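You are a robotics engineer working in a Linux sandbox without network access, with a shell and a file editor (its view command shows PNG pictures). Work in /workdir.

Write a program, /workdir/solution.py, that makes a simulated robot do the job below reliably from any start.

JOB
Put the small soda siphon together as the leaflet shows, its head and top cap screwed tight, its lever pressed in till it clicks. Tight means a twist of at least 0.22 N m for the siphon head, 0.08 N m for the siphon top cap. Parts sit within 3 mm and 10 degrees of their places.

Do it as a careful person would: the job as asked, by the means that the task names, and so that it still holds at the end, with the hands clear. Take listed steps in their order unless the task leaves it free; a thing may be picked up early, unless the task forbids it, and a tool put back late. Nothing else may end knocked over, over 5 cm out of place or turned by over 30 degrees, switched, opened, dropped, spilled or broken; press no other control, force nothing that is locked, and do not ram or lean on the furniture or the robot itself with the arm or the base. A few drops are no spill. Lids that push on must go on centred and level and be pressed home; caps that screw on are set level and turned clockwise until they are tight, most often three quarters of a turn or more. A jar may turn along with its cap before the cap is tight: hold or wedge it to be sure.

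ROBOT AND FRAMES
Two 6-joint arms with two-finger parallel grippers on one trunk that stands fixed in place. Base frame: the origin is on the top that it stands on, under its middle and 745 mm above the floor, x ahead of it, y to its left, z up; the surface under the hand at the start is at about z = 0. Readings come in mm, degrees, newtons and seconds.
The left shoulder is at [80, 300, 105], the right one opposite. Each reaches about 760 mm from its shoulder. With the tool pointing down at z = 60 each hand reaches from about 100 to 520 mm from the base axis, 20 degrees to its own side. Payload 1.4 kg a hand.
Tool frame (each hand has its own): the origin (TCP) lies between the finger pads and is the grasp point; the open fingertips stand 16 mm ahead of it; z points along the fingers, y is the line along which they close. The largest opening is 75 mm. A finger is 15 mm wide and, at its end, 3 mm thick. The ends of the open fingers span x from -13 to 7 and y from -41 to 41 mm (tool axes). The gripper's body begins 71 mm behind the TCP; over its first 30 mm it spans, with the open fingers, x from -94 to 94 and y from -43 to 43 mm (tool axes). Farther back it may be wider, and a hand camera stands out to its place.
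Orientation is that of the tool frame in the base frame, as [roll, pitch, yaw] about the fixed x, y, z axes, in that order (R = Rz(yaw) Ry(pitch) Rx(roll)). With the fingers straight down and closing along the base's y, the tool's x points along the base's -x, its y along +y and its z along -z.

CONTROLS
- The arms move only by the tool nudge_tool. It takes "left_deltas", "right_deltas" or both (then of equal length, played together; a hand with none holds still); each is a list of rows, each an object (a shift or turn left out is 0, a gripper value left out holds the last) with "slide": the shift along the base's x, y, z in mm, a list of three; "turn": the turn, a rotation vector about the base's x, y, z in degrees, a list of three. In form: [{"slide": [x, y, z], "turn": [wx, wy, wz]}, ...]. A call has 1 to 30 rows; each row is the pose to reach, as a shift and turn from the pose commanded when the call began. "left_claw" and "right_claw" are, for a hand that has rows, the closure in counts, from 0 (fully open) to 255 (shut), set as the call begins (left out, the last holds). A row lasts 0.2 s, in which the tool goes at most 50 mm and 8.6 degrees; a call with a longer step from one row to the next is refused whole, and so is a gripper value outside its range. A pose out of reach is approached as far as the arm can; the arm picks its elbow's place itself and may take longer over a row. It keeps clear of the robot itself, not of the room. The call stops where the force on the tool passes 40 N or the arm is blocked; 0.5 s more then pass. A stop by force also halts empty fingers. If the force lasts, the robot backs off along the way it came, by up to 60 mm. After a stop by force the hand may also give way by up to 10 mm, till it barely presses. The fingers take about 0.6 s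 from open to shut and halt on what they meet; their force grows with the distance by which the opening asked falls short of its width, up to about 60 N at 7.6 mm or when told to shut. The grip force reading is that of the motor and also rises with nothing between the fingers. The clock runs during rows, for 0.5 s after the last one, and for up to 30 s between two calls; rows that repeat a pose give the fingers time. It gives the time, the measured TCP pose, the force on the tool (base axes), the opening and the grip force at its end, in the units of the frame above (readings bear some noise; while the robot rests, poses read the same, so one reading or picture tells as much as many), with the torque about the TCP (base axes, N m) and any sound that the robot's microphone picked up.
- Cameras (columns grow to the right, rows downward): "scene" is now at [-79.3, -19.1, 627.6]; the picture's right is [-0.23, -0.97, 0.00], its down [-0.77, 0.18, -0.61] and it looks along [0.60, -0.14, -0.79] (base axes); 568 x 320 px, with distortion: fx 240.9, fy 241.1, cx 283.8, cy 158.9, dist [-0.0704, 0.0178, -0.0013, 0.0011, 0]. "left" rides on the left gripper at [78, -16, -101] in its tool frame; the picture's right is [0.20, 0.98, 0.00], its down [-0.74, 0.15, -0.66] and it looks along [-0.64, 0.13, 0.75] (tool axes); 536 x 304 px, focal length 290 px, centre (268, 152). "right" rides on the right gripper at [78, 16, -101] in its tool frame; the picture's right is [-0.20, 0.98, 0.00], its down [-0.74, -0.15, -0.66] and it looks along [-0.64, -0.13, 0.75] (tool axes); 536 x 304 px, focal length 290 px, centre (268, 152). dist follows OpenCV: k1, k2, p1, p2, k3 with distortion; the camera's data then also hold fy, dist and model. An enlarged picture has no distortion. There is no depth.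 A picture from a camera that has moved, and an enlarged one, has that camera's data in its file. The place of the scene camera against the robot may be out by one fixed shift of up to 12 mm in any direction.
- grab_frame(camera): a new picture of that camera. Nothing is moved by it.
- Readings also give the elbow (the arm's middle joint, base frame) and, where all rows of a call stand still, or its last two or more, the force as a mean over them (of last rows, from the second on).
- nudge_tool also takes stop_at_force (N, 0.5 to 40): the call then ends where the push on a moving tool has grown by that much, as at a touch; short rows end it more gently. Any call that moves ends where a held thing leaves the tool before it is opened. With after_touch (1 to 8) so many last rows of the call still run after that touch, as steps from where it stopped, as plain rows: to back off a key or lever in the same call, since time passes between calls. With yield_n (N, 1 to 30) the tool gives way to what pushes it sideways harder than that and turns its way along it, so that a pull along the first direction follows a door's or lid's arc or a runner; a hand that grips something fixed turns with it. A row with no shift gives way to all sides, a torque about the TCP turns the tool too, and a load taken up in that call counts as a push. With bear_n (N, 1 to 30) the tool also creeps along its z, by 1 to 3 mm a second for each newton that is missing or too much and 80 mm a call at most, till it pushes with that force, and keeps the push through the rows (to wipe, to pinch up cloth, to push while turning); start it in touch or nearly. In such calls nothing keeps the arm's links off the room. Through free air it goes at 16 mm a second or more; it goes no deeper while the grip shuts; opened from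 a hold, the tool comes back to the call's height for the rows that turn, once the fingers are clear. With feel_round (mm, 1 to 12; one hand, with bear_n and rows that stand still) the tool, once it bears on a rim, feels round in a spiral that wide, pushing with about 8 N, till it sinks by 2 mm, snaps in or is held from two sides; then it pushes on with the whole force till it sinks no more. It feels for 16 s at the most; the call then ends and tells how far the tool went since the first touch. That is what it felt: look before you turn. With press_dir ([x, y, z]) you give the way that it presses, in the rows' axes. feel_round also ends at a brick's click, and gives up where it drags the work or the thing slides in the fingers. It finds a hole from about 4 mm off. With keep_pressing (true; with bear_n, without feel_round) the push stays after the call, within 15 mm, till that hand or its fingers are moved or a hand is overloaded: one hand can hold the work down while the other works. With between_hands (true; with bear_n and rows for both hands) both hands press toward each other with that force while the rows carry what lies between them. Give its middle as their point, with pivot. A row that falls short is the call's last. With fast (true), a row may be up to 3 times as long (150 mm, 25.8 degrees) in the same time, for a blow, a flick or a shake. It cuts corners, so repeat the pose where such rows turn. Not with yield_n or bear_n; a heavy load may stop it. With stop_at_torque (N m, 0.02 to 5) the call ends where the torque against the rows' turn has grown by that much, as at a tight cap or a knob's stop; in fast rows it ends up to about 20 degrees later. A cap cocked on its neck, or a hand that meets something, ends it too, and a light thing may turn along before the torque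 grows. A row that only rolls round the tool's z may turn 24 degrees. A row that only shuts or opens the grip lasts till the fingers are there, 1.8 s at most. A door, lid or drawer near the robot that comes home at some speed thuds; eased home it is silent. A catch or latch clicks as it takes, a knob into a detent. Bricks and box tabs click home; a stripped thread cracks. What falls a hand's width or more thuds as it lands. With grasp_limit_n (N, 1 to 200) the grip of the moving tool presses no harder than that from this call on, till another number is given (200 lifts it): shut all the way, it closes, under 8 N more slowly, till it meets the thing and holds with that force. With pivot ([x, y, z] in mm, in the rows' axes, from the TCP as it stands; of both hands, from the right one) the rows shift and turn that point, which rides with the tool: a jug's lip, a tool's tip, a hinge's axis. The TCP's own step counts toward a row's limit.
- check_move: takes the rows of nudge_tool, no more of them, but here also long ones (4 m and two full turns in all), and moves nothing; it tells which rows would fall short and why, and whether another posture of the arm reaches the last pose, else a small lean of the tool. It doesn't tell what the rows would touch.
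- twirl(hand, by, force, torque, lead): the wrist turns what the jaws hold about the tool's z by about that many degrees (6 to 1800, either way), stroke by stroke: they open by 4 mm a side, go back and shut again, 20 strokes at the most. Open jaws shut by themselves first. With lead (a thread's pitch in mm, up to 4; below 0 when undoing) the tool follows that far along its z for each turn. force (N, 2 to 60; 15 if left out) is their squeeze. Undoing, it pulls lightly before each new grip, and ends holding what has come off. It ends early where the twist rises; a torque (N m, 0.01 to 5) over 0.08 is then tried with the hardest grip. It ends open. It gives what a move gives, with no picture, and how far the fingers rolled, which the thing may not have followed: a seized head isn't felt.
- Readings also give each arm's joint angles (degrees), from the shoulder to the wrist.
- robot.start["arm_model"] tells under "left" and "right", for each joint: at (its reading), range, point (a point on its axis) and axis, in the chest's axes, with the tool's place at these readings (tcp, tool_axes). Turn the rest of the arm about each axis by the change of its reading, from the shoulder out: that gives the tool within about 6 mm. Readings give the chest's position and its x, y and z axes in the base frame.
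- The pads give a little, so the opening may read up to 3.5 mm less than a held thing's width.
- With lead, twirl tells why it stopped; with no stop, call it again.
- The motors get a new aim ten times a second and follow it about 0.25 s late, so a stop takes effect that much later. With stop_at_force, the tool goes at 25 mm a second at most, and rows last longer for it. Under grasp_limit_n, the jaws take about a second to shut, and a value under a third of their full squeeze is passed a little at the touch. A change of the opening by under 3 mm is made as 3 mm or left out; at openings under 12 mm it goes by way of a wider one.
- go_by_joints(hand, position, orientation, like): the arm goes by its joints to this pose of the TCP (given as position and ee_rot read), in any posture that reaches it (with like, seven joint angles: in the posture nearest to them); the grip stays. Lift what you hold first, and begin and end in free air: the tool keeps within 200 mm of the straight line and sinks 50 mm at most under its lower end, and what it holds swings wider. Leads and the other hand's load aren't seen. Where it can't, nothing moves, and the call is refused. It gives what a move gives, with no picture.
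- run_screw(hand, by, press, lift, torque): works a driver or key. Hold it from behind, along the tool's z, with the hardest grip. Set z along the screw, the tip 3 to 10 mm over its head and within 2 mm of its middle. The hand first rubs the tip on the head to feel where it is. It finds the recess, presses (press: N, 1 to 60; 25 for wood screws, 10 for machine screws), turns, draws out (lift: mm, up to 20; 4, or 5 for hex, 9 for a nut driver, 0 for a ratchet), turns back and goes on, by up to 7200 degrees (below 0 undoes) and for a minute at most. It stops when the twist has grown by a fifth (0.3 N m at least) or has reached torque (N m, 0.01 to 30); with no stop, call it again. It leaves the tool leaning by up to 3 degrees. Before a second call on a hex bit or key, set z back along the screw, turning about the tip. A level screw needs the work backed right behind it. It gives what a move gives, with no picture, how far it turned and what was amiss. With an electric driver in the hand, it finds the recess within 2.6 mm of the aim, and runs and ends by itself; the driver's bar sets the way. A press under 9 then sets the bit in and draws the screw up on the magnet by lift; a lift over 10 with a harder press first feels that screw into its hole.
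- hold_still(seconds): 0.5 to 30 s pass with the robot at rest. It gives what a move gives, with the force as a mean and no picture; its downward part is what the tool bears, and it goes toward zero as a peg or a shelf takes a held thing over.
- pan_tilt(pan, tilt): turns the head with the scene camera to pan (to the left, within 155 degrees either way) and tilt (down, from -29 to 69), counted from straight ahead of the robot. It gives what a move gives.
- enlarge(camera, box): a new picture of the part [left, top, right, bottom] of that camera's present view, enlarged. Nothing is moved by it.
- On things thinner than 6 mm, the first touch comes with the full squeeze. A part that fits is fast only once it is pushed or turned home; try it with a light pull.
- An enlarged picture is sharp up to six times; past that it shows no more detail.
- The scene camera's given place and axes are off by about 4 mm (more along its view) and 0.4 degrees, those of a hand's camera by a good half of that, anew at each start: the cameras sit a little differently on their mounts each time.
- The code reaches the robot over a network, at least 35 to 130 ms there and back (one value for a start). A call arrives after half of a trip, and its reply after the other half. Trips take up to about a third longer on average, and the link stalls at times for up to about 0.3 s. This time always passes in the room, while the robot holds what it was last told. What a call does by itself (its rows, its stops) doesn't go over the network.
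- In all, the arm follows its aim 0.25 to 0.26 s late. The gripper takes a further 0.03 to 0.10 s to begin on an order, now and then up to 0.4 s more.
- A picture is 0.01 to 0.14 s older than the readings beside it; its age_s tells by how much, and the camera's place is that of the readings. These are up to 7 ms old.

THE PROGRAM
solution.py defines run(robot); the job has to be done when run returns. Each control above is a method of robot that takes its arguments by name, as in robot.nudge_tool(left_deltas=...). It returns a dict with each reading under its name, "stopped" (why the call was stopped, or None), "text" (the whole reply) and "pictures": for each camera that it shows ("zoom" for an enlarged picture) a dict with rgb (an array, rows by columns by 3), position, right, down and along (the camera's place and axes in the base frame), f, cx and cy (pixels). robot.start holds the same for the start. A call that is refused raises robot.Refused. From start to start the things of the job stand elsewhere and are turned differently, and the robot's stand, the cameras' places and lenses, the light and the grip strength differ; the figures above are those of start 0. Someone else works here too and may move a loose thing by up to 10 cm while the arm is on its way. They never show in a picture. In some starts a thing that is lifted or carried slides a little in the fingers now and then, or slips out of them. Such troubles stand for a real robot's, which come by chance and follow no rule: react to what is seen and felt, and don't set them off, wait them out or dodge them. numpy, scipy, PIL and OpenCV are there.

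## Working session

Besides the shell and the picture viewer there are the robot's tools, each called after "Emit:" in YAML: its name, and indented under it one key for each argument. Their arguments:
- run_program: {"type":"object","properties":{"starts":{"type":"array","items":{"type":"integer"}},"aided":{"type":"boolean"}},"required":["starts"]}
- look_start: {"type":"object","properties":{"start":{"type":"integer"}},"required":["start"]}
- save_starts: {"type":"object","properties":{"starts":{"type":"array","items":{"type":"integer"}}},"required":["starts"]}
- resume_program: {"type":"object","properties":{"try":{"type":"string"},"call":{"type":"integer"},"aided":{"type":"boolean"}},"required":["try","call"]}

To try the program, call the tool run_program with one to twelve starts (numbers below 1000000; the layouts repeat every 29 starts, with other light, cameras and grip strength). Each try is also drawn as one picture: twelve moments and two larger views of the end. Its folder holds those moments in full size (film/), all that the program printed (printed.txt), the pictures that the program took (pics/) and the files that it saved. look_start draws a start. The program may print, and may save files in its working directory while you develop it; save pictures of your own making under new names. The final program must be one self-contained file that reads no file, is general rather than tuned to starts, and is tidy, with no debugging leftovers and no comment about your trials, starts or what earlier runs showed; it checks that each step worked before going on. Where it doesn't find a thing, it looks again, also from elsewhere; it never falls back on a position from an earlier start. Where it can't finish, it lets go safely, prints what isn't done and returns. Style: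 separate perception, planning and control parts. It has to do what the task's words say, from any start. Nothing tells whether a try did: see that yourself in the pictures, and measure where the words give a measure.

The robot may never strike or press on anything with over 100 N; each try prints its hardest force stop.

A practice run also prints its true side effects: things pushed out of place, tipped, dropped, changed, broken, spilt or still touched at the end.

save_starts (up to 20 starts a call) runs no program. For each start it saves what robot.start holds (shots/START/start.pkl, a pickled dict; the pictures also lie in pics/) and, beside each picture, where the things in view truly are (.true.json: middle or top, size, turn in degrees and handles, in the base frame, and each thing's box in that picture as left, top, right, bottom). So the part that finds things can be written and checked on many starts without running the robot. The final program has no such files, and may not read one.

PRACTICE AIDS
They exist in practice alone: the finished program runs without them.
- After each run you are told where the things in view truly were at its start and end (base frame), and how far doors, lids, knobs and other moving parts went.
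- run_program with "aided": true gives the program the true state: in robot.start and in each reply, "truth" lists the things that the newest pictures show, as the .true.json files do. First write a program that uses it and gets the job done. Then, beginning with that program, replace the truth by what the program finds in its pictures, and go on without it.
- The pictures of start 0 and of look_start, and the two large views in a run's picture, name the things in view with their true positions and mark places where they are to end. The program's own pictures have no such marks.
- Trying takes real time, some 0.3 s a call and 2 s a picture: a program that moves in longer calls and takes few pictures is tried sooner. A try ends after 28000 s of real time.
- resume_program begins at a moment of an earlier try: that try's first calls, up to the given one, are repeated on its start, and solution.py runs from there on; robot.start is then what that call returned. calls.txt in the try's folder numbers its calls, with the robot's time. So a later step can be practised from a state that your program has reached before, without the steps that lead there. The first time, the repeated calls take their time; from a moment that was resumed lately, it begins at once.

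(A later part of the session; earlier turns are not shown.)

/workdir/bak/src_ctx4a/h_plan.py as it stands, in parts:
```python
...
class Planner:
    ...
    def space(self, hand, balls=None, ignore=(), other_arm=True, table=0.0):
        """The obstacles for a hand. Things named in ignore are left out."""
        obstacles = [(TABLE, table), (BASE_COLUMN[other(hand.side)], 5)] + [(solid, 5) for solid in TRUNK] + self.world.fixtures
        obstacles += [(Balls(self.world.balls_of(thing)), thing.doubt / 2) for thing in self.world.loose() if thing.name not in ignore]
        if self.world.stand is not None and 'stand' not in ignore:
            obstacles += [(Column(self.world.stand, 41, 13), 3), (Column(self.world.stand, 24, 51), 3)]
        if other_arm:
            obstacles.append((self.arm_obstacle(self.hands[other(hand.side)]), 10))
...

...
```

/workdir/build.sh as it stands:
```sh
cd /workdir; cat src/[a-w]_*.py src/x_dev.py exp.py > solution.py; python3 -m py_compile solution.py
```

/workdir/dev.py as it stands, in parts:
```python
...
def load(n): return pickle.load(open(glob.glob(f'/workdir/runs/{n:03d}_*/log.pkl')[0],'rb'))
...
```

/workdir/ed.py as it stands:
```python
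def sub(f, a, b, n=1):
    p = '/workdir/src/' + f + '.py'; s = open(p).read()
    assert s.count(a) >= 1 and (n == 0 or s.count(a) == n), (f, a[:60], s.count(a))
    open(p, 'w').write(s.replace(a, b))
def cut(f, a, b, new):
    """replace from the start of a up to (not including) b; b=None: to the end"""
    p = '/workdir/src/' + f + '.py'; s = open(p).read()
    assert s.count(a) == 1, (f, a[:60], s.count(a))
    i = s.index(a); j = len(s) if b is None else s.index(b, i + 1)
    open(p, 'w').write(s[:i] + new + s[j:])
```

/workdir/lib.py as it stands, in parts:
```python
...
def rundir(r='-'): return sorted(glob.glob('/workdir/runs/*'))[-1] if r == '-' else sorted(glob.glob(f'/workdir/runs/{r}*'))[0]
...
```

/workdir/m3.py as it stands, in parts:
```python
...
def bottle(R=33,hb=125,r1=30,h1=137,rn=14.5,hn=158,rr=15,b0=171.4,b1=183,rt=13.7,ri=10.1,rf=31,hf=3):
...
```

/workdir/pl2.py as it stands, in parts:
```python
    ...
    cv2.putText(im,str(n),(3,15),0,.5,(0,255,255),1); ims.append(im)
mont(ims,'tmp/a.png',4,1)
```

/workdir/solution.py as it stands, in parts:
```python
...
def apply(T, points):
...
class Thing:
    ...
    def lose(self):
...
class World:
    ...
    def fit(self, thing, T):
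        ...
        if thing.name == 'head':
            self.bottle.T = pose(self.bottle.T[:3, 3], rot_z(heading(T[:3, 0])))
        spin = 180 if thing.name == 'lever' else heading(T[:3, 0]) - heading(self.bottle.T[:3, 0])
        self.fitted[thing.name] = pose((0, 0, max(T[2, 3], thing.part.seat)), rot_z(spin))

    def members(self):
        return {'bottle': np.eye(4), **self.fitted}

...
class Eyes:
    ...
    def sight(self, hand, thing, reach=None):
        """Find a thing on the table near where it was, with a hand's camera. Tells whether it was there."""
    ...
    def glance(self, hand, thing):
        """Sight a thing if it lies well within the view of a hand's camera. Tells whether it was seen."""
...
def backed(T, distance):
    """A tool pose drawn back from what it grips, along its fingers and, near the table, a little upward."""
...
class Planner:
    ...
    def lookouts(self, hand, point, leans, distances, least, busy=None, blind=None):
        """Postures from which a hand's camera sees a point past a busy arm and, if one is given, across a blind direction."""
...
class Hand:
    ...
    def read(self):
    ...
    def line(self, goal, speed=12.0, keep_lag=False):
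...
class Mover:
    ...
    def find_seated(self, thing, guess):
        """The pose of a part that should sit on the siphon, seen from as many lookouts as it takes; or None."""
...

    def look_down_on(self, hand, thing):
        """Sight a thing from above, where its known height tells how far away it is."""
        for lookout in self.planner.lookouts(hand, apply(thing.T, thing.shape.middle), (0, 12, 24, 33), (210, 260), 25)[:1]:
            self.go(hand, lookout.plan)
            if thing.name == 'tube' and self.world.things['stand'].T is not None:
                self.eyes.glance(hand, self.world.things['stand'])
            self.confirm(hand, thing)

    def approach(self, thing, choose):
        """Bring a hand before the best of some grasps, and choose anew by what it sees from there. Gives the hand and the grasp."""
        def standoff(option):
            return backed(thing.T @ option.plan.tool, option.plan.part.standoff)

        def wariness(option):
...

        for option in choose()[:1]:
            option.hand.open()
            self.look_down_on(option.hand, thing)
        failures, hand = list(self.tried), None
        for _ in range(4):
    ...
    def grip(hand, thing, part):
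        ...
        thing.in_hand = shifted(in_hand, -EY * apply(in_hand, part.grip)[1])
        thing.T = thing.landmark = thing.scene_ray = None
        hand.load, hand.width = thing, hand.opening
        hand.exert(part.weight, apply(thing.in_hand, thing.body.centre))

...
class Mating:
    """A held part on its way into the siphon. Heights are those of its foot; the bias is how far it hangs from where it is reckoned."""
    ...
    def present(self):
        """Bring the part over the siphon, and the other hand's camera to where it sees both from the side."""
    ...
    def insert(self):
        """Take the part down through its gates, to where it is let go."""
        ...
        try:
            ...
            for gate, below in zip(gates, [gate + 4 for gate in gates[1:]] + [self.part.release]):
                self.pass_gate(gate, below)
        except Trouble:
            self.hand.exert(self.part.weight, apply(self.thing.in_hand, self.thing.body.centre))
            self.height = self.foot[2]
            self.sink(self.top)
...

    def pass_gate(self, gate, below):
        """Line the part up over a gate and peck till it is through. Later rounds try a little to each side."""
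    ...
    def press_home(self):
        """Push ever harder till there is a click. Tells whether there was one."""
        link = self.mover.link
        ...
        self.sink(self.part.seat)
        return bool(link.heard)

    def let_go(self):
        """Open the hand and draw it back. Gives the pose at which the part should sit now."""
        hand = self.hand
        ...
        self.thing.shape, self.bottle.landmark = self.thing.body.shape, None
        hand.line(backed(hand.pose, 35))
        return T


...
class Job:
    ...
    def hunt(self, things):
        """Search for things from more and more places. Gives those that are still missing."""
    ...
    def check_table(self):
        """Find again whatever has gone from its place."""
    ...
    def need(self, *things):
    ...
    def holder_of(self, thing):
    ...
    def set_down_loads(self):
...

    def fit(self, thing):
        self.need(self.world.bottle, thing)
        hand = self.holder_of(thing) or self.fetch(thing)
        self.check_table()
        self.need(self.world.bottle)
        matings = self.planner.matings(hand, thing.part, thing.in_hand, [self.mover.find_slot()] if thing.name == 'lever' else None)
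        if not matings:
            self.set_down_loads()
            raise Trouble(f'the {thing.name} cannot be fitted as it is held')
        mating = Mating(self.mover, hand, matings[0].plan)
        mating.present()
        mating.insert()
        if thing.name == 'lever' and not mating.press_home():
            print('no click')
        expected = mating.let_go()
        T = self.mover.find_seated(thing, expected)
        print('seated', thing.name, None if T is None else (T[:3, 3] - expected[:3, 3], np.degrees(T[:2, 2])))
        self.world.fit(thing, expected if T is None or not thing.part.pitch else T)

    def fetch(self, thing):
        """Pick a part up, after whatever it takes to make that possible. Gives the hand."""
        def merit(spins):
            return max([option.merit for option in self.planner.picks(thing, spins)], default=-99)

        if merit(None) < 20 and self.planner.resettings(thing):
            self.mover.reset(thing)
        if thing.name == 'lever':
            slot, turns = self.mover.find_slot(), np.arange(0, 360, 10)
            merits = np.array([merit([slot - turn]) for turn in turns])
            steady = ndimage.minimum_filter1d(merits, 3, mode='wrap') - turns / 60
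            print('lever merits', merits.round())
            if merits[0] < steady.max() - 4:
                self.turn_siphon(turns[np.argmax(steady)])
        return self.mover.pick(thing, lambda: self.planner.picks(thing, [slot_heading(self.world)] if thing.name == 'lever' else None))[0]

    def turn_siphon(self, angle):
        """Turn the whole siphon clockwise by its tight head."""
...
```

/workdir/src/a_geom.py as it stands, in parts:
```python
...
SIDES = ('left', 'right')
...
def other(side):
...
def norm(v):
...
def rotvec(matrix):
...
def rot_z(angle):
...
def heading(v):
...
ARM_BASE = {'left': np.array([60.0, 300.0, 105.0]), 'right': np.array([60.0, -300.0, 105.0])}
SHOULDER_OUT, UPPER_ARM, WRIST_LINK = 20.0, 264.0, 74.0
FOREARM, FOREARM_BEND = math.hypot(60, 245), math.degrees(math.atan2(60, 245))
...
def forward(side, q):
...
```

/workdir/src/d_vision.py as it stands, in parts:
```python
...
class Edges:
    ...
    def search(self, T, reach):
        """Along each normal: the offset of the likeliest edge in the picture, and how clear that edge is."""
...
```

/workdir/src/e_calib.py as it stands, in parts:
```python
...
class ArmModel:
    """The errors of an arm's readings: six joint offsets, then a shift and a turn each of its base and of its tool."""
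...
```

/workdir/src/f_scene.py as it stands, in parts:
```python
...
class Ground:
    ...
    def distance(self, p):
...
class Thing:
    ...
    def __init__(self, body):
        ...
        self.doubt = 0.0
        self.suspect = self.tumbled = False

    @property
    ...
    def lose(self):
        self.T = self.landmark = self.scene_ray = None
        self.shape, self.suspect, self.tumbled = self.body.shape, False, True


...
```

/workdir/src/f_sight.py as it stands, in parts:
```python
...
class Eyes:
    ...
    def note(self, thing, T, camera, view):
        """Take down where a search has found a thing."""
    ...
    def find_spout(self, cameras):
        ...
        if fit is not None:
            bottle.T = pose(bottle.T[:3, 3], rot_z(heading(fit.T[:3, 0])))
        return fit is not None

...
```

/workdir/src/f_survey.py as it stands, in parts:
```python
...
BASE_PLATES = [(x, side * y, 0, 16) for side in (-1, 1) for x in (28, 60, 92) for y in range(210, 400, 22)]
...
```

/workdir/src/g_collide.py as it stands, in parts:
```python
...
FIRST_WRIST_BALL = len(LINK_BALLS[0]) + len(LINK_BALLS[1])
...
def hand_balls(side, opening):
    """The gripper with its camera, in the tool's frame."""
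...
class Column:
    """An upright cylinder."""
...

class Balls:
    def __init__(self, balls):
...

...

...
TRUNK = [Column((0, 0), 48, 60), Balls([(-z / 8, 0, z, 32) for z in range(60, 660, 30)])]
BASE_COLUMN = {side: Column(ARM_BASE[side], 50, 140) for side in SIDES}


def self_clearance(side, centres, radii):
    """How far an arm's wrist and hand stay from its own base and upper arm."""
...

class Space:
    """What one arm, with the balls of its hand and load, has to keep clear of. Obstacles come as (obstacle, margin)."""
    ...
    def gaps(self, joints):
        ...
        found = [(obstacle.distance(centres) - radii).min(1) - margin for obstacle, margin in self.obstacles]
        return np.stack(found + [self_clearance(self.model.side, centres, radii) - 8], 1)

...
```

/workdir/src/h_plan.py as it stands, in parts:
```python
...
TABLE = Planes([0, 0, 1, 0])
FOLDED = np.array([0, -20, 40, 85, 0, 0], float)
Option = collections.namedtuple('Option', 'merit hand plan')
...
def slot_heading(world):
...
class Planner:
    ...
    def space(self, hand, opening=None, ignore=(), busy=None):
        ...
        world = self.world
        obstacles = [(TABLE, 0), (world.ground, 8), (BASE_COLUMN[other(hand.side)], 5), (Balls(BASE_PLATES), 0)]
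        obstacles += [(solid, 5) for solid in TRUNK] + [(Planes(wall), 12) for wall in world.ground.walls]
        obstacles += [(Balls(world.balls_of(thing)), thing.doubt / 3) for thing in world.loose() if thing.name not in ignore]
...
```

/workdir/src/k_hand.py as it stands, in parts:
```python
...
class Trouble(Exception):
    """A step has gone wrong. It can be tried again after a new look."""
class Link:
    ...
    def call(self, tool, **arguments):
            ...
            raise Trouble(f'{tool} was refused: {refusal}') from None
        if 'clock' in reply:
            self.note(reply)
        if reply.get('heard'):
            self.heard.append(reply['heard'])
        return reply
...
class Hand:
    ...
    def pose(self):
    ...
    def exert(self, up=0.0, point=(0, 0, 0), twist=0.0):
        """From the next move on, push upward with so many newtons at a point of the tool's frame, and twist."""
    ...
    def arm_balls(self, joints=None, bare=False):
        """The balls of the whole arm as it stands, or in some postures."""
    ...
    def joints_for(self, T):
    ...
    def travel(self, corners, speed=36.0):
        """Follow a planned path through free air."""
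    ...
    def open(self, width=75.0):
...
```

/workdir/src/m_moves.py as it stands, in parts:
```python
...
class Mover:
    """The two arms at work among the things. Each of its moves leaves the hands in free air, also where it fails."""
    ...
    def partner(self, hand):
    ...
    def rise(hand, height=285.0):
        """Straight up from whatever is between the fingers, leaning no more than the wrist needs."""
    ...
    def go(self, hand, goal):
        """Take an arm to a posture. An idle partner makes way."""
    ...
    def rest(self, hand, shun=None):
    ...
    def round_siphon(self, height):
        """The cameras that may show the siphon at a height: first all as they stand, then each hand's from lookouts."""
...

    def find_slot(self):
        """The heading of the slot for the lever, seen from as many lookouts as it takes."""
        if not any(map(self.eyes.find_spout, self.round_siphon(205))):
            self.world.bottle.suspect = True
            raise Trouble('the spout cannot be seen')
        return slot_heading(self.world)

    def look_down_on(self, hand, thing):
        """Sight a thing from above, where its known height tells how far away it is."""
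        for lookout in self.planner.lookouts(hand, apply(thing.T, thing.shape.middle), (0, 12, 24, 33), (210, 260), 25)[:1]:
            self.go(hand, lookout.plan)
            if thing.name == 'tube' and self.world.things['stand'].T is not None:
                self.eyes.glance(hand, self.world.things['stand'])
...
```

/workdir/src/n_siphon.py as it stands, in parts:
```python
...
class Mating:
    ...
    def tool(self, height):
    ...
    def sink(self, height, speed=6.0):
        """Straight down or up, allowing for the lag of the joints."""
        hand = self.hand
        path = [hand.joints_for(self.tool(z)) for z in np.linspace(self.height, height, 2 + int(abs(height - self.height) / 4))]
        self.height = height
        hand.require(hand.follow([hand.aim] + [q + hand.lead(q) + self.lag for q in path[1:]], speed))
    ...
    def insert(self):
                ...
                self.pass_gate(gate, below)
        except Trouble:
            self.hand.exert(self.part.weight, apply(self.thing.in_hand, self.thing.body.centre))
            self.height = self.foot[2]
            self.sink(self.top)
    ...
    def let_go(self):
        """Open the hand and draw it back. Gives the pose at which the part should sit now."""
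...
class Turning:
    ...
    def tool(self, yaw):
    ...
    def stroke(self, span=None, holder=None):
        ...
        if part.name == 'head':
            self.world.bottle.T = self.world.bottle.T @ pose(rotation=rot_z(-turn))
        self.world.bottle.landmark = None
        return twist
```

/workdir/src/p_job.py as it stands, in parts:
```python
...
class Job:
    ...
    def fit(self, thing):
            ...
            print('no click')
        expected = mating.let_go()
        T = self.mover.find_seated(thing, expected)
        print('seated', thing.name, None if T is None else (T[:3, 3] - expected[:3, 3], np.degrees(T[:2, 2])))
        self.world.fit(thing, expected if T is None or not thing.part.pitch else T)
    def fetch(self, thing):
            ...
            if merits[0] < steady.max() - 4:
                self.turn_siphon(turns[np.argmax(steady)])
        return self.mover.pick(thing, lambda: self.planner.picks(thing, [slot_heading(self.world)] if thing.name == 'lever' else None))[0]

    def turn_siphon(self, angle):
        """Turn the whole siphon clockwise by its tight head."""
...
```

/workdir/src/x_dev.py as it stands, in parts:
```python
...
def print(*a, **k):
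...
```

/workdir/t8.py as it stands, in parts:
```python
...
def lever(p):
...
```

```bash
cd /workdir && cat > exp.py <<'EOF'
def run(robot):
    import re
    m = Mover(robot); L, R = m.hands['left'], m.hands['right']
    for h in (L, R): m.rise(h); h.travel([h.joints, FOLDED + (0, 6, 0, -5, 0, 0)])
    rng = np.random.default_rng(0); out = []
    for h in (L, R):
        s = 1 if h is L else -1
        q0 = np.array([-30 * s, -15, 75, 60, 0, 0.]); h.travel([h.joints, q0])
        balls = hand_balls(h.side, 27); h.open(27)
        n = 0
        while n < 220:
            q = np.array([-s * rng.uniform(-10, 90), rng.uniform(-60, 10), rng.uniform(125, 174), rng.uniform(-30, 86), rng.uniform(-60, 60), rng.uniform(-90, 90)])
            T = forward(h.side, q)
            c = self_clearance(h.side, *arm_balls(h.model, q, balls))[0]
            if not (-25 < c < 25 and 10 < T[2, 3] < 250 and T[2, 2] < -0.1): continue
            n += 1
            t = np.r_[np.linspace(0, 0.75, 8)[1:], np.linspace(0.75, 1, 24)[1:]]
            aims = h.aim + t[:, None] * (q - h.aim); start = forward(h.side, h.aim)
            rows = [{'slide': (T[:3, 3] - start[:3, 3]).tolist(), 'turn': rotvec(T[:3, :3] @ start[:3, :3].T).tolist()} for T in (forward(h.side, a) for a in aims)]
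            try: r = robot.check_move(**{h.side + '_deltas': rows})
            except robot.Refused as e: print('refused', e); continue
            out.append((h.side, aims, r['text']))
        h.travel([h.joints, FOLDED + (0, 6, 0, -5, 0, 0)])
    pickle.dump(out, open('checks.pkl', 'wb'))
    builtins.print(out[0][2][:300]); builtins.print(out[1][2][:300])
EOF
sh build.sh
```

```text
(no output)
```

Emit:
run_program:
  starts: [10]

```text
start 10: the program ran to its end; ended at 60 s after 450 calls; force stops 0; side effects: none; picture: runs/051_start10/film.png
truly, at the start (base frame, mm): small siphon bottle middle [130.0, -74.0, 93.0], turned -75.0 degrees; neck seal middle [157.0, 166.0, 6.0], turned 84.0 degrees; dip tube middle [335.0, 155.0, 100.0], turned -76.0 degrees; valve plunger middle [185.0, -246.0, 19.0], turned 142.0 degrees; valve spring middle [385.0, -234.0, 8.0], turned 156.0 degrees; siphon head middle [241.0, 282.0, 13.0], turned 96.0 degrees; siphon lever middle [252.0, -229.0, 7.0], turned 139.0 degrees; siphon top cap middle [432.0, 24.0, 14.0], turned -142.0 degrees; tube stand middle [335.0, 154.0, 25.0], turned -76.0 degrees; siphon leaflet middle [521.0, 444.0, 133.0], turned -86.0 degrees; bicarbonate box middle [555.0, -470.0, 85.0], turned -100.0 degrees
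truly, at the end (base frame, mm): small siphon bottle middle [130.0, -74.0, 93.0], turned -75.0 degrees; neck seal middle [157.0, 166.0, 6.0], turned 84.0 degrees; dip tube middle [335.0, 155.0, 100.0], turned -76.0 degrees; valve plunger middle [185.0, -246.0, 19.0], turned 142.0 degrees; siphon head middle [241.0, 282.0, 13.0], turned 96.0 degrees; siphon lever middle [252.0, -229.0, 7.0], turned 139.0 degrees; siphon top cap middle [432.0, 24.0, 14.0], turned -142.0 degrees
left hand would fall short: row 23, 24, 25, 26, 27, 28, 29, 30 (row 23: the arm would meet the robot's body; short by 6.0 mm and 2.0 degrees; no clear posture reaches the last pose from here; it does with the tool turned by [14.0, -18.0, -20.0] degrees about the base axes)
every row is in reach
```

```bash
cd /workdir && cat > t1.py <<'EOF'
from lib import *
import re, collections
D=pickle.load(open(rundir('051')+'/checks.pkl','rb'))
M={s:ArmModel(s) for s in SIDES}
why=collections.defaultdict(list); ok=[]
for side,aims,text in D:
    balls=hand_balls(side,27); C,r=arm_balls(M[side],aims,balls); c=self_clearance(side,C,r)
    m=re.search(r'\(row (\d+): ([^;]*)',text)
    if not m: ok.append((c.min(),aims[np.argmin(c)])); continue
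    k=int(m.group(1))-1
    if k: ok.append((c[:k].min(),aims[np.argmin(c[:k])]))
    ends,s=C[k,FIRST_WRIST_BALL+1:],r[FIRST_WRIST_BALL+1:]
    base=BASE_COLUMN[side].distance(ends)-s; up=(np.linalg.norm(ends[:,None]-C[k,None,:5],axis=2)-r[:5]).min(1)-s
    plates=Balls(BASE_PLATES).distance(ends)-s; trunk=np.minimum(*[t.distance(C[k]) for t in TRUNK])-r
    why[m.group(2)].append((c[k],base.min(),np.argmin(base),up.min(),np.argmin(up),plates.min(),trunk.min(),*aims[k]))
for w,v in why.items():
    v=np.array(v); print(w,len(v),'clearance pct',np.percentile(v[:,0],[0,25,50,75,90,100]).round(0))
    print(v[np.argsort(-v[:,0])][:14].round(0))
print('ok',np.percentile([o[0] for o in ok],[0,5,25,50]).round(0))
C,r=arm_balls(M['left'],np.array([-53.5,-38.4,153.3,38.6,-28,-36]),hand_balls('left',27)); print(self_clearance('left',C,r))
EOF
python3 t1.py
```

```text
the arm would meet the robot's body 271 clearance pct [-21.   1.   7.  13.  31.  61.]
[[ 61.  61.  50.  68.  38.  33.  53. -70.   2. 129.  78.   3. -65.]
 [ 60.  60.  51.  72.  38.  26.  50. -66.   4. 128.  78.  -3. -70.]
 [ 58.  58.  33.  73.  11.  11.  46.  76.   3. 134.  72.  -3.  76.]
 [ 55.  55.   8.  73.  11.  35.  65.  71. -16. 147.  60. -32.  74.]
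 [ 53.  53.  21.  64.  11.  17.  87.  53.   5. 142.  65. -27.  49.]
 [ 47.  47.  20.  55.  11.  35.  83.  59. -10. 143.  69. -25.  58.]
 [ 46.  46.  17.  77.  17.  54.   6. -69. -21. 148.  20.  35.   3.]
 [ 45.  45.  10.  71.  13.  28.  75. -81. -25. 151.  55.  22. -73.]
 [ 44.  44.  21.  59.  11.  24.  65.  84. -23. 139.  70.  19.  76.]
 [ 41.  41.  13.  45.  13.  25.  74. -61.   2. 145.  72.  46. -27.]
 [ 41.  41.  10.  67.  13.   8.  77.  79. -16. 153.  55.  35. -65.]
 [ 40.  40.   2.  50.  17.  25.  47. -74. -27. 164.  34.  52. -43.]
 [ 39.  39.  17.  55.  13.  23. 170. -25.   3. 143.  69. -41. -70.]
 [ 39.  39.  11.  52.  11.  38.  81.  58. -22. 142.  72. -14.  69.]]
ok [-15.  -2.   5.  12.]
[37.35]
```

```bash
cd /workdir && cat > t1.py <<'EOF'
from lib import *
import re, collections
D=pickle.load(open(rundir('051')+'/checks.pkl','rb'))
M={s:ArmModel(s) for s in SIDES}
ok=[];bad=[]
for side,aims,text in D:
    balls=hand_balls(side,27); C,r=arm_balls(M[side],aims,balls)
    if side=='right': C=C*(1,-1,1)
    m=re.search(r'\(row (\d+): ([^;]*)',text)
    k=int(m.group(1))-1 if m else len(aims)
    if k: ok.append(C[:k])
    if m: bad.append(C[k])
ok=np.vstack(ok); bad=np.array(bad); print(ok.shape,bad.shape)
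pickle.dump((ok,bad,r),open('tmp/body.pkl','wb'))
F=FIRST_WRIST_BALL
# slices: carved space (white) at several heights, and centres of failing postures' balls that lie in uncarved space
ims=[]
for z in (20,50,80,110,140,180):
    im=np.zeros((520,420,3),np.uint8)
    P=ok[:,F:].reshape(-1,3); R=np.tile(r[F:],len(ok)); s=R**2-(P[:,2]-z)**2
    for p,q in zip(P[s>0],np.sqrt(s[s>0])): cv2.circle(im,(int(p[0]+60),int(460-p[1])),int(q),(200,200,200),-1)
    free=im.copy()
    P=bad[:,F:].reshape(-1,3); R=np.tile(r[F:],len(bad)); s=R**2-(P[:,2]-z)**2
    lay=np.zeros_like(im)
    for p,q in zip(P[s>0],np.sqrt(s[s>0])): cv2.circle(lay,(int(p[0]+60),int(460-p[1])),int(q),(0,0,255),-1)
    im=np.where(free>0,free,lay)
    cv2.circle(im,(120,160),50,(0,255,0),1); cv2.circle(im,(60,460),48,(0,255,0),1); cv2.putText(im,f'z{z}',(5,20),0,.7,(0,255,255),2)
    ims.append(im)
cv2.imwrite('tmp/a.png',np.vstack([np.hstack(ims[:3]),np.hstack(ims[3:])]))
EOF
python3 t1.py
```

```text
(11095, 64, 3) (271, 64, 3)
```

View /workdir/tmp/a.png

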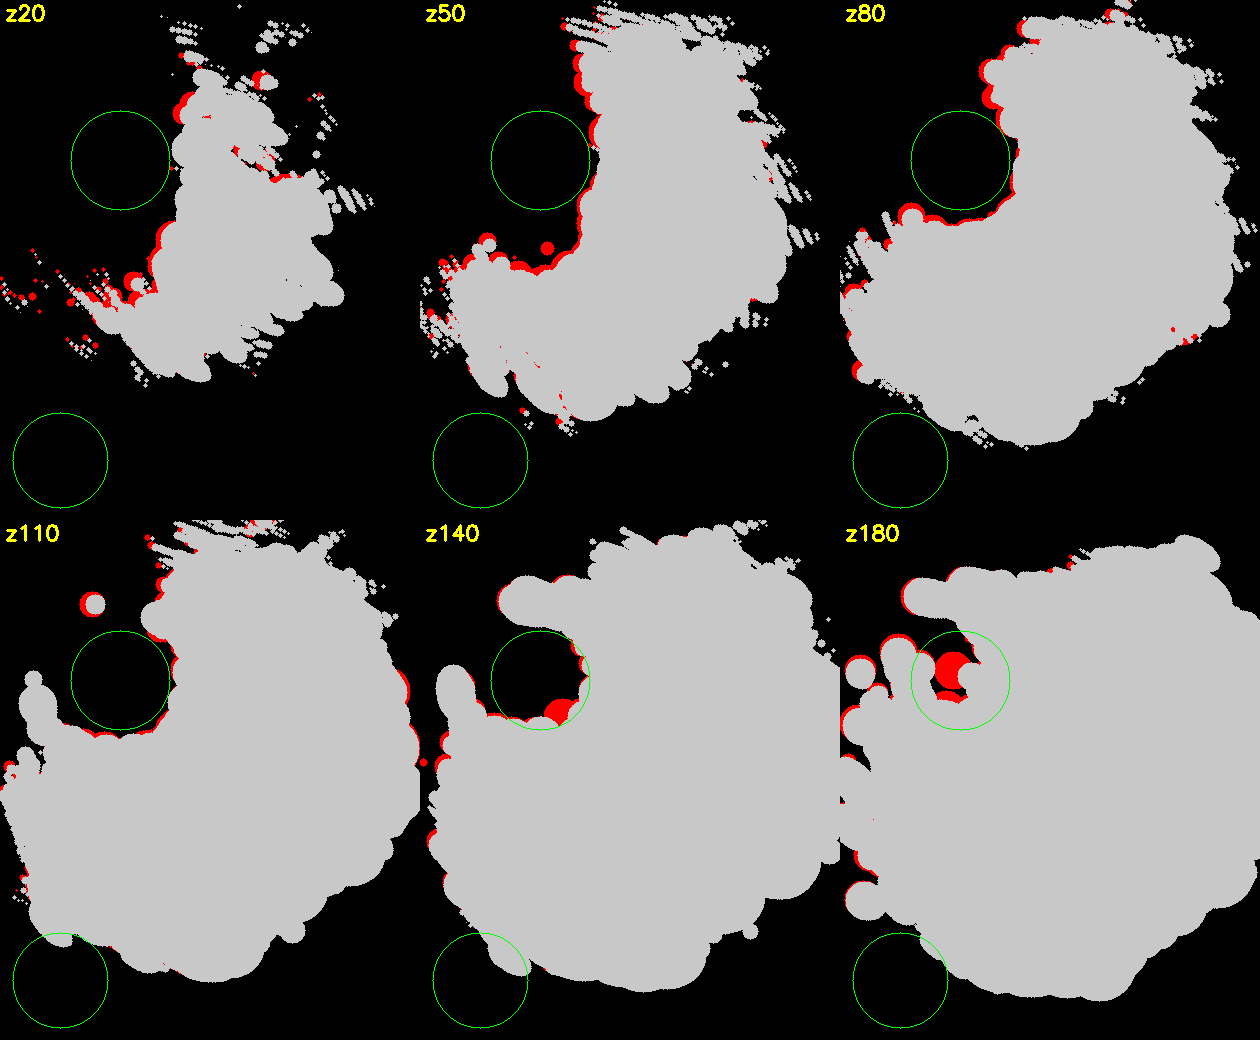

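```bash
cd /workdir && cat > t1.py <<'EOF'
from lib import *
ok,bad,r=pickle.load(open('tmp/body.pkl','rb'))
F=FIRST_WRIST_BALL+1
def clr(C,hx,hy,top,R=50,ctop=140):
    e,s=C[:,F:],r[F:]
    d=np.abs(e-(60,300,0))-(hx,hy,top); box=np.linalg.norm(np.maximum(d,0),axis=2)+np.minimum(d.max(2),0)
    col=Column((60,300),R,ctop).distance(e)
    up=(np.linalg.norm(e[:,:,None]-C[:,None,:5],axis=3)-r[:5]).min(2)
    tr=np.minimum(*[t.distance(e) for t in TRUNK])-5
    return np.stack([(x-s).min(1) for x in (box,col,up,tr)],1)
o=ok[::3]
res=[]
for hx in (36,42,48):
  for hy in (95,102,110):
    for top in (55,62,69,76):
      for R in (50,):
        b=clr(bad,hx,hy,top,R).min(1); g=clr(o,hx,hy,top,R).min(1)
        res.append((np.percentile(b,95)-np.percentile(g,0.5),hx,hy,top,R,*np.percentile(b,[5,50,90,95,100]),np.percentile(g,0.5)))
res=np.array(sorted(res)); print(res[:6].round(0))
c=clr(bad,*res[0,1:5]); k=np.argsort(-c.min(1))[:14]; print(c[k].round(0))
for j in range(4): print(j,(c.argmin(1)==j).sum(),np.percentile(c[c.argmin(1)==j].min(1),[10,50,90]).round(0) if (c.argmin(1)==j).any() else '')
C,r=arm_balls(ArmModel('left'),np.array([-53.5,-38.4,153.3,38.6,-28,-36]),hand_balls('left',27)); print(clr(C,*res[0,1:5]))
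EOF
python3 t1.py
```

```text
[[ 16.  36.  95.  55.  50.  -6.   3.  12.  13.  18.  -2.]
 [ 16.  36. 102.  55.  50.  -8.   2.  10.  13.  17.  -3.]
 [ 17.  36.  95.  62.  50.  -9.   2.  12.  13.  17.  -4.]
 [ 17.  42.  95.  55.  50.  -9.   2.  12.  13.  18.  -4.]
 [ 17.  36. 110.  55.  50. -10.   1.  10.  13.  17.  -4.]
 [ 17.  36. 102.  62.  50. -10.   1.  10.  13.  17.  -5.]]
[[ 18.  35.  53. 102.]
 [ 35.  17.  42. 157.]
 [ 16.  61.  68.  48.]
 [ 16.  35.  16.  28.]
 [ 29.  16.  44. 211.]
 [ 47.  16.  53.  71.]
 [ 25.  15.  18. 162.]
 [ 38.  14.  51. 147.]
 [ 47.  14.  36. 248.]
 [ 14.  39.  52.  76.]
 [ 16.  14.  27. 199.]
 [ 49.  14.  20. 187.]
 [ 29.  14.  19.  30.]
 [ 35.  14.  39. 273.]]
0 85 [-5.  2. 10.]
1 130 [-5.  5. 13.]
2 55 [-5.  1.  8.]
3 1 [1. 1. 1.]
[[  3.5   37.35  82.86 134.1 ]]
```

```bash
cd /workdir && sed -n 56,93p src/g_collide.py && cat > e1.py <<'EOF'
from ed import *
sub('g_collide','class Balls:','''class Slab:
    def __init__(self, middle, halves):
        self.middle, self.halves = np.array(middle, float), np.array(halves, float)

    def distance(self, p):
        beyond = np.abs(p - self.middle) - self.halves
        return np.linalg.norm(np.maximum(beyond, 0), axis=-1) + np.minimum(beyond.max(-1), 0)


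class Balls:''')
sub('g_collide',"for side in SIDES}\n","for side in SIDES}\nBASE_BLOCKS = [Slab(ARM_BASE[side] * (1, 1, 0), (36, 102, 55)) for side in SIDES]\n")
sub('g_collide','''class Space:''','''def swing_radius(joints):
    """How far the wrist is in front of the axis about which the arm swings. Near that axis the arm cannot be steered."""
    upper, fore, link = np.radians(np.cumsum(np.atleast_2d(joints)[:, 1:4], 1)).T
    return SHOULDER_OUT + UPPER_ARM * np.sin(upper) + FOREARM * np.sin(fore - math.radians(FOREARM_BEND)) + WRIST_LINK * np.sin(link)


class Space:''')
sub('g_collide',"        return np.stack(found + [self_clearance(self.model.side, centres, radii) - 8], 1)","        own = np.minimum(self_clearance(self.model.side, centres, radii) - 11, swing_radius(joints) - 35)\n        return np.stack(found + [own], 1)")
sub('h_plan',"FOLDED = np.array([0, -20, 40, 85, 0, 0], float)","FOLDED = np.array([0, -14, 40, 80, 0, 0], float)")
sub('h_plan',"(BASE_COLUMN[other(hand.side)], 5), (Balls(BASE_PLATES), 0)]\n        obstacles += [(solid, 5) for solid in TRUNK] +","(BASE_COLUMN[other(hand.side)], 5)]\n        obstacles += [(solid, 10) for solid in TRUNK + BASE_BLOCKS] +")
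sub('k_hand',"""        if 'clock' in reply:
            self.note(reply)
""","""        if 'clock' in reply:
            self.note(reply)
            reply['stopped'] = reply['stopped'] or next((line for line in reply['text'].splitlines() if 'out of reach' in line), None)
""")
# the slot's heading is known or not
sub('f_scene',"        self.suspect = self.tumbled = False\n","        self.suspect = self.tumbled = self.oriented = False\n")
sub('f_scene',"        self.shape, self.suspect, self.tumbled = self.body.shape, False, True","        self.shape, self.suspect, self.oriented, self.tumbled = self.body.shape, False, False, True")
sub('f_sight',"            bottle.T = pose(bottle.T[:3, 3], rot_z(heading(fit.T[:3, 0])))\n","            bottle.T, bottle.oriented = pose(bottle.T[:3, 3], rot_z(heading(fit.T[:3, 0]))), True\n")
cut('m_moves','    def find_slot(','    def look_down_on(','''    def find_slot(self):
        """The heading of the slot for the lever. If that is in doubt, it is seen from as many lookouts as it takes."""
        if not self.world.bottle.oriented:
            for hand in self.hands.values():
                if hand.load is not None:
                    self.rest(hand)
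            if not any(map(self.eyes.find_spout, self.round_siphon(205))):
                self.world.bottle.suspect = True
                raise Trouble('the spout cannot be seen')
        return slot_heading(self.world)

''')
sub('n_siphon',"            self.world.bottle.T = self.world.bottle.T @ pose(rotation=rot_z(-turn))\n","            self.world.bottle.T, self.world.bottle.oriented = self.world.bottle.T @ pose(rotation=rot_z(-turn)), False\n")
sub('n_siphon',"""        except Trouble:
            self.hand.exert(""","""        except Trouble:
            self.bottle.oriented = False
            self.hand.exert(""")
sub('n_siphon',"""        hand = self.hand
        hand.open(self.part.opening)
        self.mover.go(""","""        hand, partner = self.hand, self.mover.partner(self.hand)
        hand.open(self.part.opening)
        if partner.idle:
            self.mover.rest(partner, hand.arm_balls(np.array([hand.joints_for(self.tool(yaw)) for yaw in np.linspace(self.first, self.last, 5)])))
        self.mover.go(""")
sub('p_job',"                self.turn_siphon(turns[np.argmax(steady)])\n","                self.turn_siphon(turns[np.argmax(steady)])\n                self.mover.find_slot()\n")
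sub('p_job',"""        expected = mating.let_go()
""","""        expected = mating.let_go()
        self.world.fit(thing, expected)
""")
EOF
python3 e1.py; cat pl.py | head -40
```

```text
class Column:
    """An upright cylinder."""

    def __init__(self, at, radius, top, foot=-50.0):
        self.at, self.radius, self.top, self.foot = np.array(at[:2], float), radius, top, foot

    def distance(self, p):
        out = np.hypot(p[..., 0] - self.at[0], p[..., 1] - self.at[1]) - self.radius
        up = np.maximum(p[..., 2] - self.top, self.foot - p[..., 2])
        return np.where((out > 0) & (up > 0), np.hypot(out, up), np.maximum(out, up))


class Planes:
    """A convex solid, given by its faces' outward normals and offsets."""

    def __init__(self, planes, T=None):
        self.planes = np.array(planes, float).reshape(-1, 4) @ (np.eye(4) if T is None else inv(T))

    def distance(self, p):
        return (p @ self.planes[:, :3].T + self.planes[:, 3]).max(-1)


class Balls:
    def __init__(self, balls):
        balls = np.array(balls, float)
        self.centres, self.radii = balls[:, :3], balls[:, 3]

    def distance(self, p):
        flat = p.reshape(-1, 3)
        square = (flat * flat).sum(1)[:, None] - 2 * flat @ self.centres.T + (self.centres ** 2).sum(1)
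        return (np.sqrt(np.maximum(square, 0)) - self.radii).min(1).reshape(p.shape[:-1])

    def hides(self, points, eye):
        lengths = np.linalg.norm(points - eye, axis=1)[:, None]
        along = (points - eye) / lengths @ (self.centres - eye).T
        beside = ((self.centres - eye) ** 2).sum(1) - along ** 2
        return np.any((beside < self.radii ** 2) & (along > self.radii) & (along < lengths - self.radii), 1)

exec(open('sv2.py').read().split("if __name__=='__main__':\n    ims")[0])
import os
def worlds():
    for D in datasets():
        if len(sys.argv)>1 and str(D['n']) not in sys.argv[1:]: continue
        f=f"tmp/w{D['n']}.pkl"
        if not os.path.exists(f):
            w,hands,eyes=surveyed(D); pickle.dump((w.ground,{n:t.T for n,t in w.things.items()}),open(f,'wb'))
        w=World(); w.ground,Ts=pickle.load(open(f,'rb'))
        for n,T in Ts.items():
            if T is not None: w.things[n].place(T,6)
        link=Link(Replay(D)); cal=Calibration(); hands={s:Hand(link,cal.models[s]) for s in SIDES}
        for s in SIDES: link.poses[s]=forward(s,FOLDED); link.readings[s+'_grip_width']=75
        yield D['n'],w,hands
if __name__=='__main__':
  for n,w,hands in worlds():
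    P=Planner(w,hands); t=time.time(); site=P.best_site(); t1=time.time()-t; C=norm(site-P.site)>1 and P.carries(site)
    print(n,P.site[:2].round(),site[:2].round(),round(P.prospects(site)),f'{t1:.1f}s carry',C and (round(C[0].merit),C[0].hand.side,int(C[0].plan.sequel[0][2,3])),end='')
    W=w.supposing('bottle',pose(site)); Q=Planner(W,hands); out=[]
    for name in ORDER:
        th=W.things[name]
        if th.T is not None:
            o=Q.picks(th); s=f'{name} '+(f'{o[0].merit:.0f}{o[0].hand.side[0]}{o[0].plan.lean}' if o else f'NONE(grips {len(Q.grips(th,False))})')
            if not o: t=time.time(); r=Q.resettings(th); s+=f' reset {r and (round(r[0].merit),r[0].plan.part.width,r[0].plan.lean)} {time.time()-t:.1f}s'
            out.append(s); th.T=None
        if name in('head','cap'): o=Q.screwings(th.part); out.append(f'[{o[0].merit:.0f}{o[0].hand.side[0]}{o[0].plan[1]-o[0].plan[2]:.0f}]' if o else '[NONE]')
    print('     ',' '.join(out))
```

```bash
cd /workdir && sed -i 's/if len(sys.argv)>1 and str/if len(sys.argv)>1 and str/' pl.py && timeout 550 python3 pl.py 2>&1 | cut -c1-200
```

```text
0 [325.  61.] [325.  61.] 0 0.6s carry False      seal 45l26 tube 46r70 head 39r96 [30l100] plunger 45r41 lever 42l36 spring 45r41 cap 46l38 [28l90]
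1 [357.  46.] [357.  46.] -17 7.0s carry False      seal 45r32 tube 46l70 head NONE(grips 25) reset (86, 40, 144) 0.8s [30l100] plunger 45l36 lever 26l36 spring 46l36 cap 43l38 [28l90]
2 [212.  22.] [212.  22.] -3 0.6s carry False      seal 43l26 tube 46r70 head 34r-64 [27l80] plunger 46l36 lever 45r36 spring 46r36 cap 46r38 [27l75]
3 [ 120. -130.] [260. -40.] -2 1.3s carry (44, 'left', 20)      seal 45r26 tube 46r70 head 43l80 [28r90] plunger 41l47 lever 45r36 spring 46r36 cap 45r38 [28r85]
4 [382.  95.] [320.   0.] 0 1.4s carry (43, 'right', 20)      seal 42r32 tube 46r70 head 43l88 [30l100] plunger 43r41 lever 46l36 spring 46r36 cap 46r38 [28l90]
5 [167.   4.] [260. -40.] -2 1.2s carry (44, 'left', 19)      seal 45r26 tube 46l70 head 37l104 [28r90] plunger 42l41 spring 46l36 cap 46l38 [28r85]
6 [ 152. -117.] [240. -80.] -13 6.8s carry (43, 'left', 19)      seal 44r26 tube 46l70 head 41l104 [17l70] plunger 45l41 lever 42l36 spring 44l41 cap 45l38 [17l70]
7 [236.  10.] [236.  10.] -54 6.9s carry False      seal 45l26 tube 46l70 head 44l80 [26r80] plunger 45r36 lever NONE(grips 0) reset [] 0.0s spring 46r36 cap 46l38 [27l80]
8 [291. 107.] [291. 107.] -15 7.7s carry False      seal 44l26 tube 46l70 head NONE(grips 14) reset (80, 40, -88) 1.2s [28l90] plunger 45l36 lever 44l36 spring 46l36 cap 46l38 [27l80]
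9 [ 392. -177.] [260.  40.] -2 1.5s carry (42, 'left', 19)      seal 46l26 tube 46l70 head 38l-56 [28l90] plunger 45r36 lever 45r36 spring 46r36 cap 46l38 [28l85]
39 [135. -71.] [300.   0.] 0 1.2s carry (43, 'left', 20)      seal 43r32 tube 46r70 head 41l104 [30l100] plunger 45l36 lever 46l36 spring 46r36 cap 46r38 [28l90]
40 [437. 327.] [240. -20.] -1 2.0s carry (39, 'left', 20)      seal 43l32 tube 46l70 head 37r-64 [29r95] plunger 33l36 lever 41l36 spring 43l36 cap 44r38 [28r85]
41 [259. 373.] [320. -40.] 0 1.8s carry (37, 'left', 64)      seal 43l32 tube 46l70 head 39l-64 [30r100] plunger 45r36 lever 43l41 cap 46l38 [28r90]
42 [ 364. -237.] [340. -40.] 0 1.2s carry (44, 'left', 20)      seal 45l32 tube 46r70 head 40l104 [30r100] plunger 45r36 lever 46l36 spring 46r36 cap 46r38 [28r90]
43 [405. 279.] [380. -40.] -1 2.4s carry (44, 'left', 20)      seal 45l32 tube 46l70 head 36r104 [29r95] plunger 45r41 lever 31r36 spring 43r41 cap 46r38 [28r90]
44 [468. -14.] [300.  20.] 0 1.5s carry (44, 'right', 20)      seal 44r32 tube 46l70 head 41r104 [30l100] plunger 46l36 lever 44r36 spring 46l36 cap 46r38 [28l90]
45 [322. 183.] [420. -60.] -5 7.7s carry (38, 'right', 64)      seal 44r32 tube 46l70 head 31l104 [28r90] plunger 43r41 lever 30r47 spring 44r41 cap 46r38 [28r85]
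46 [230. -59.] [230. -59.] -2 0.6s carry False      seal 44r26 tube 46l70 head 42l80 [28r90] plunger 45l41 lever 36l36 spring 46l36 cap 45l38 [27r80]
47 [461.  81.] [380.  60.] -10 6.8s carry (44, 'right', 20)      seal 44l32 tube 46r70 head 20l104 [30l100] plunger 44l41 lever 42l36 spring 44l41 cap 46l38 [28l90]
48 [407.  27.] [360. 100.] -2 6.0s carry (44, 'right', 20)      seal 45l26 tube 46l70 head 32l-80 [30l100] plunger 44l36 lever 45l36 spring 44l36 cap 46l38 [28l90]
```

```bash
cd /workdir && cat > e1.py <<'EOF'
from ed import *
cut('p_job','    def fit(self, thing):','    def fetch(','''    def fit(self, thing):
        self.need(self.world.bottle)
        if thing.name not in self.world.fitted:
            self.put_in(thing)
        self.check_seat(thing)

    def put_in(self, thing):
        self.need(thing)
        hand = self.holder_of(thing) or self.fetch(thing)
        self.check_table()
        self.need(self.world.bottle)
        matings = self.planner.matings(hand, thing.part, thing.in_hand, [self.mover.find_slot()] if thing.name == 'lever' else None)
        if not matings:
            self.set_down_loads()
            raise Trouble(f'the {thing.name} cannot be fitted as it is held')
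        mating = Mating(self.mover, hand, matings[0].plan)
        mating.present()
        mating.insert()
        mating.let_go()

    def check_seat(self, thing):
        """Make sure that a part has stayed where it was put: by seeing it there, or else by finding it nowhere else."""
        guess = self.world.bottle.T @ self.world.fitted[thing.name]
        T = self.mover.find_seated(thing, guess)
        print('seated', thing.name, None if T is None else (T[:3, 3] - guess[:3, 3], np.degrees(T[:2, 2])))
        if T is None:
            self.world.unfit(thing)
            if not self.hunt([thing]) and any(self.mover.look_down_on(hand, thing) for hand in self.hands.values()):
                raise Trouble(f'the {thing.name} has fallen off the siphon')
            self.world.fit(thing, guess)
        elif T[2, 3] > guess[2, 3] + 2.8:
            raise Trouble(f'the {thing.name} sits too high')
        elif thing.part.pitch:
            self.world.fit(thing, T)

''')
sub('f_scene','''        spin = 180 if thing''','''        thing.T = thing.landmark = thing.scene_ray = None
        spin = 180 if thing''')
sub('f_scene','''    def members(self):''','''    def unfit(self, thing):
        del self.fitted[thing.name]
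        thing.lose()

    def members(self):''')
cut('m_moves','    def look_down_on(','    def approach(','''    def look_down_on(self, hand, thing):
        """Sight a thing from above, where its known height tells how far away it is. Gives None if there is no lookout."""
        for lookout in self.planner.lookouts(hand, apply(thing.T, thing.shape.middle), (0, 12, 24, 33), (210, 260), 25)[:1]:
            hand.open()
            self.go(hand, lookout.plan)
            if thing.name == 'tube' and self.world.things['stand'].T is not None:
                self.eyes.glance(hand, self.world.things['stand'])
            return self.eyes.sight(hand, thing)
        return None

''')
sub('m_moves',"""        for option in choose()[:1]:
            option.hand.open()
            self.look_down_on(option.hand, thing)
""","""        if any(self.look_down_on(option.hand, thing) is False for option in choose()[:1]):
            thing.suspect = True
            raise Trouble(f'the {thing.name} is not where it was')
""")
sub('n_siphon',"""                self.pass_gate(gate, below)
""","""                self.pass_gate(gate, below)
            if self.part.name == 'lever':
                self.press_home()
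""")
sub('n_siphon','''"""Push ever harder till there is a click. Tells whether there was one."""''','''"""Push ever harder till there is a click."""''')
sub('n_siphon',"        return bool(link.heard)\n","        if not link.heard:\n            raise Trouble(f'the {self.part.name} does not click')\n")
sub('n_siphon','''"""Open the hand and draw it back. Gives the pose at which the part should sit now."""''','''"""Open the hand and draw it back."""''')
sub('n_siphon',"""        hand.line(backed(hand.pose, 35))
        return T
""","""        self.mover.world.fit(self.thing, T)
        hand.line(backed(hand.pose, 35))
""")
EOF
python3 e1.py; echo "" > exp.py; sh build.sh; python3 -c "import ast;ast.parse(open('solution.py').read())"
```

```text
(no output)
```

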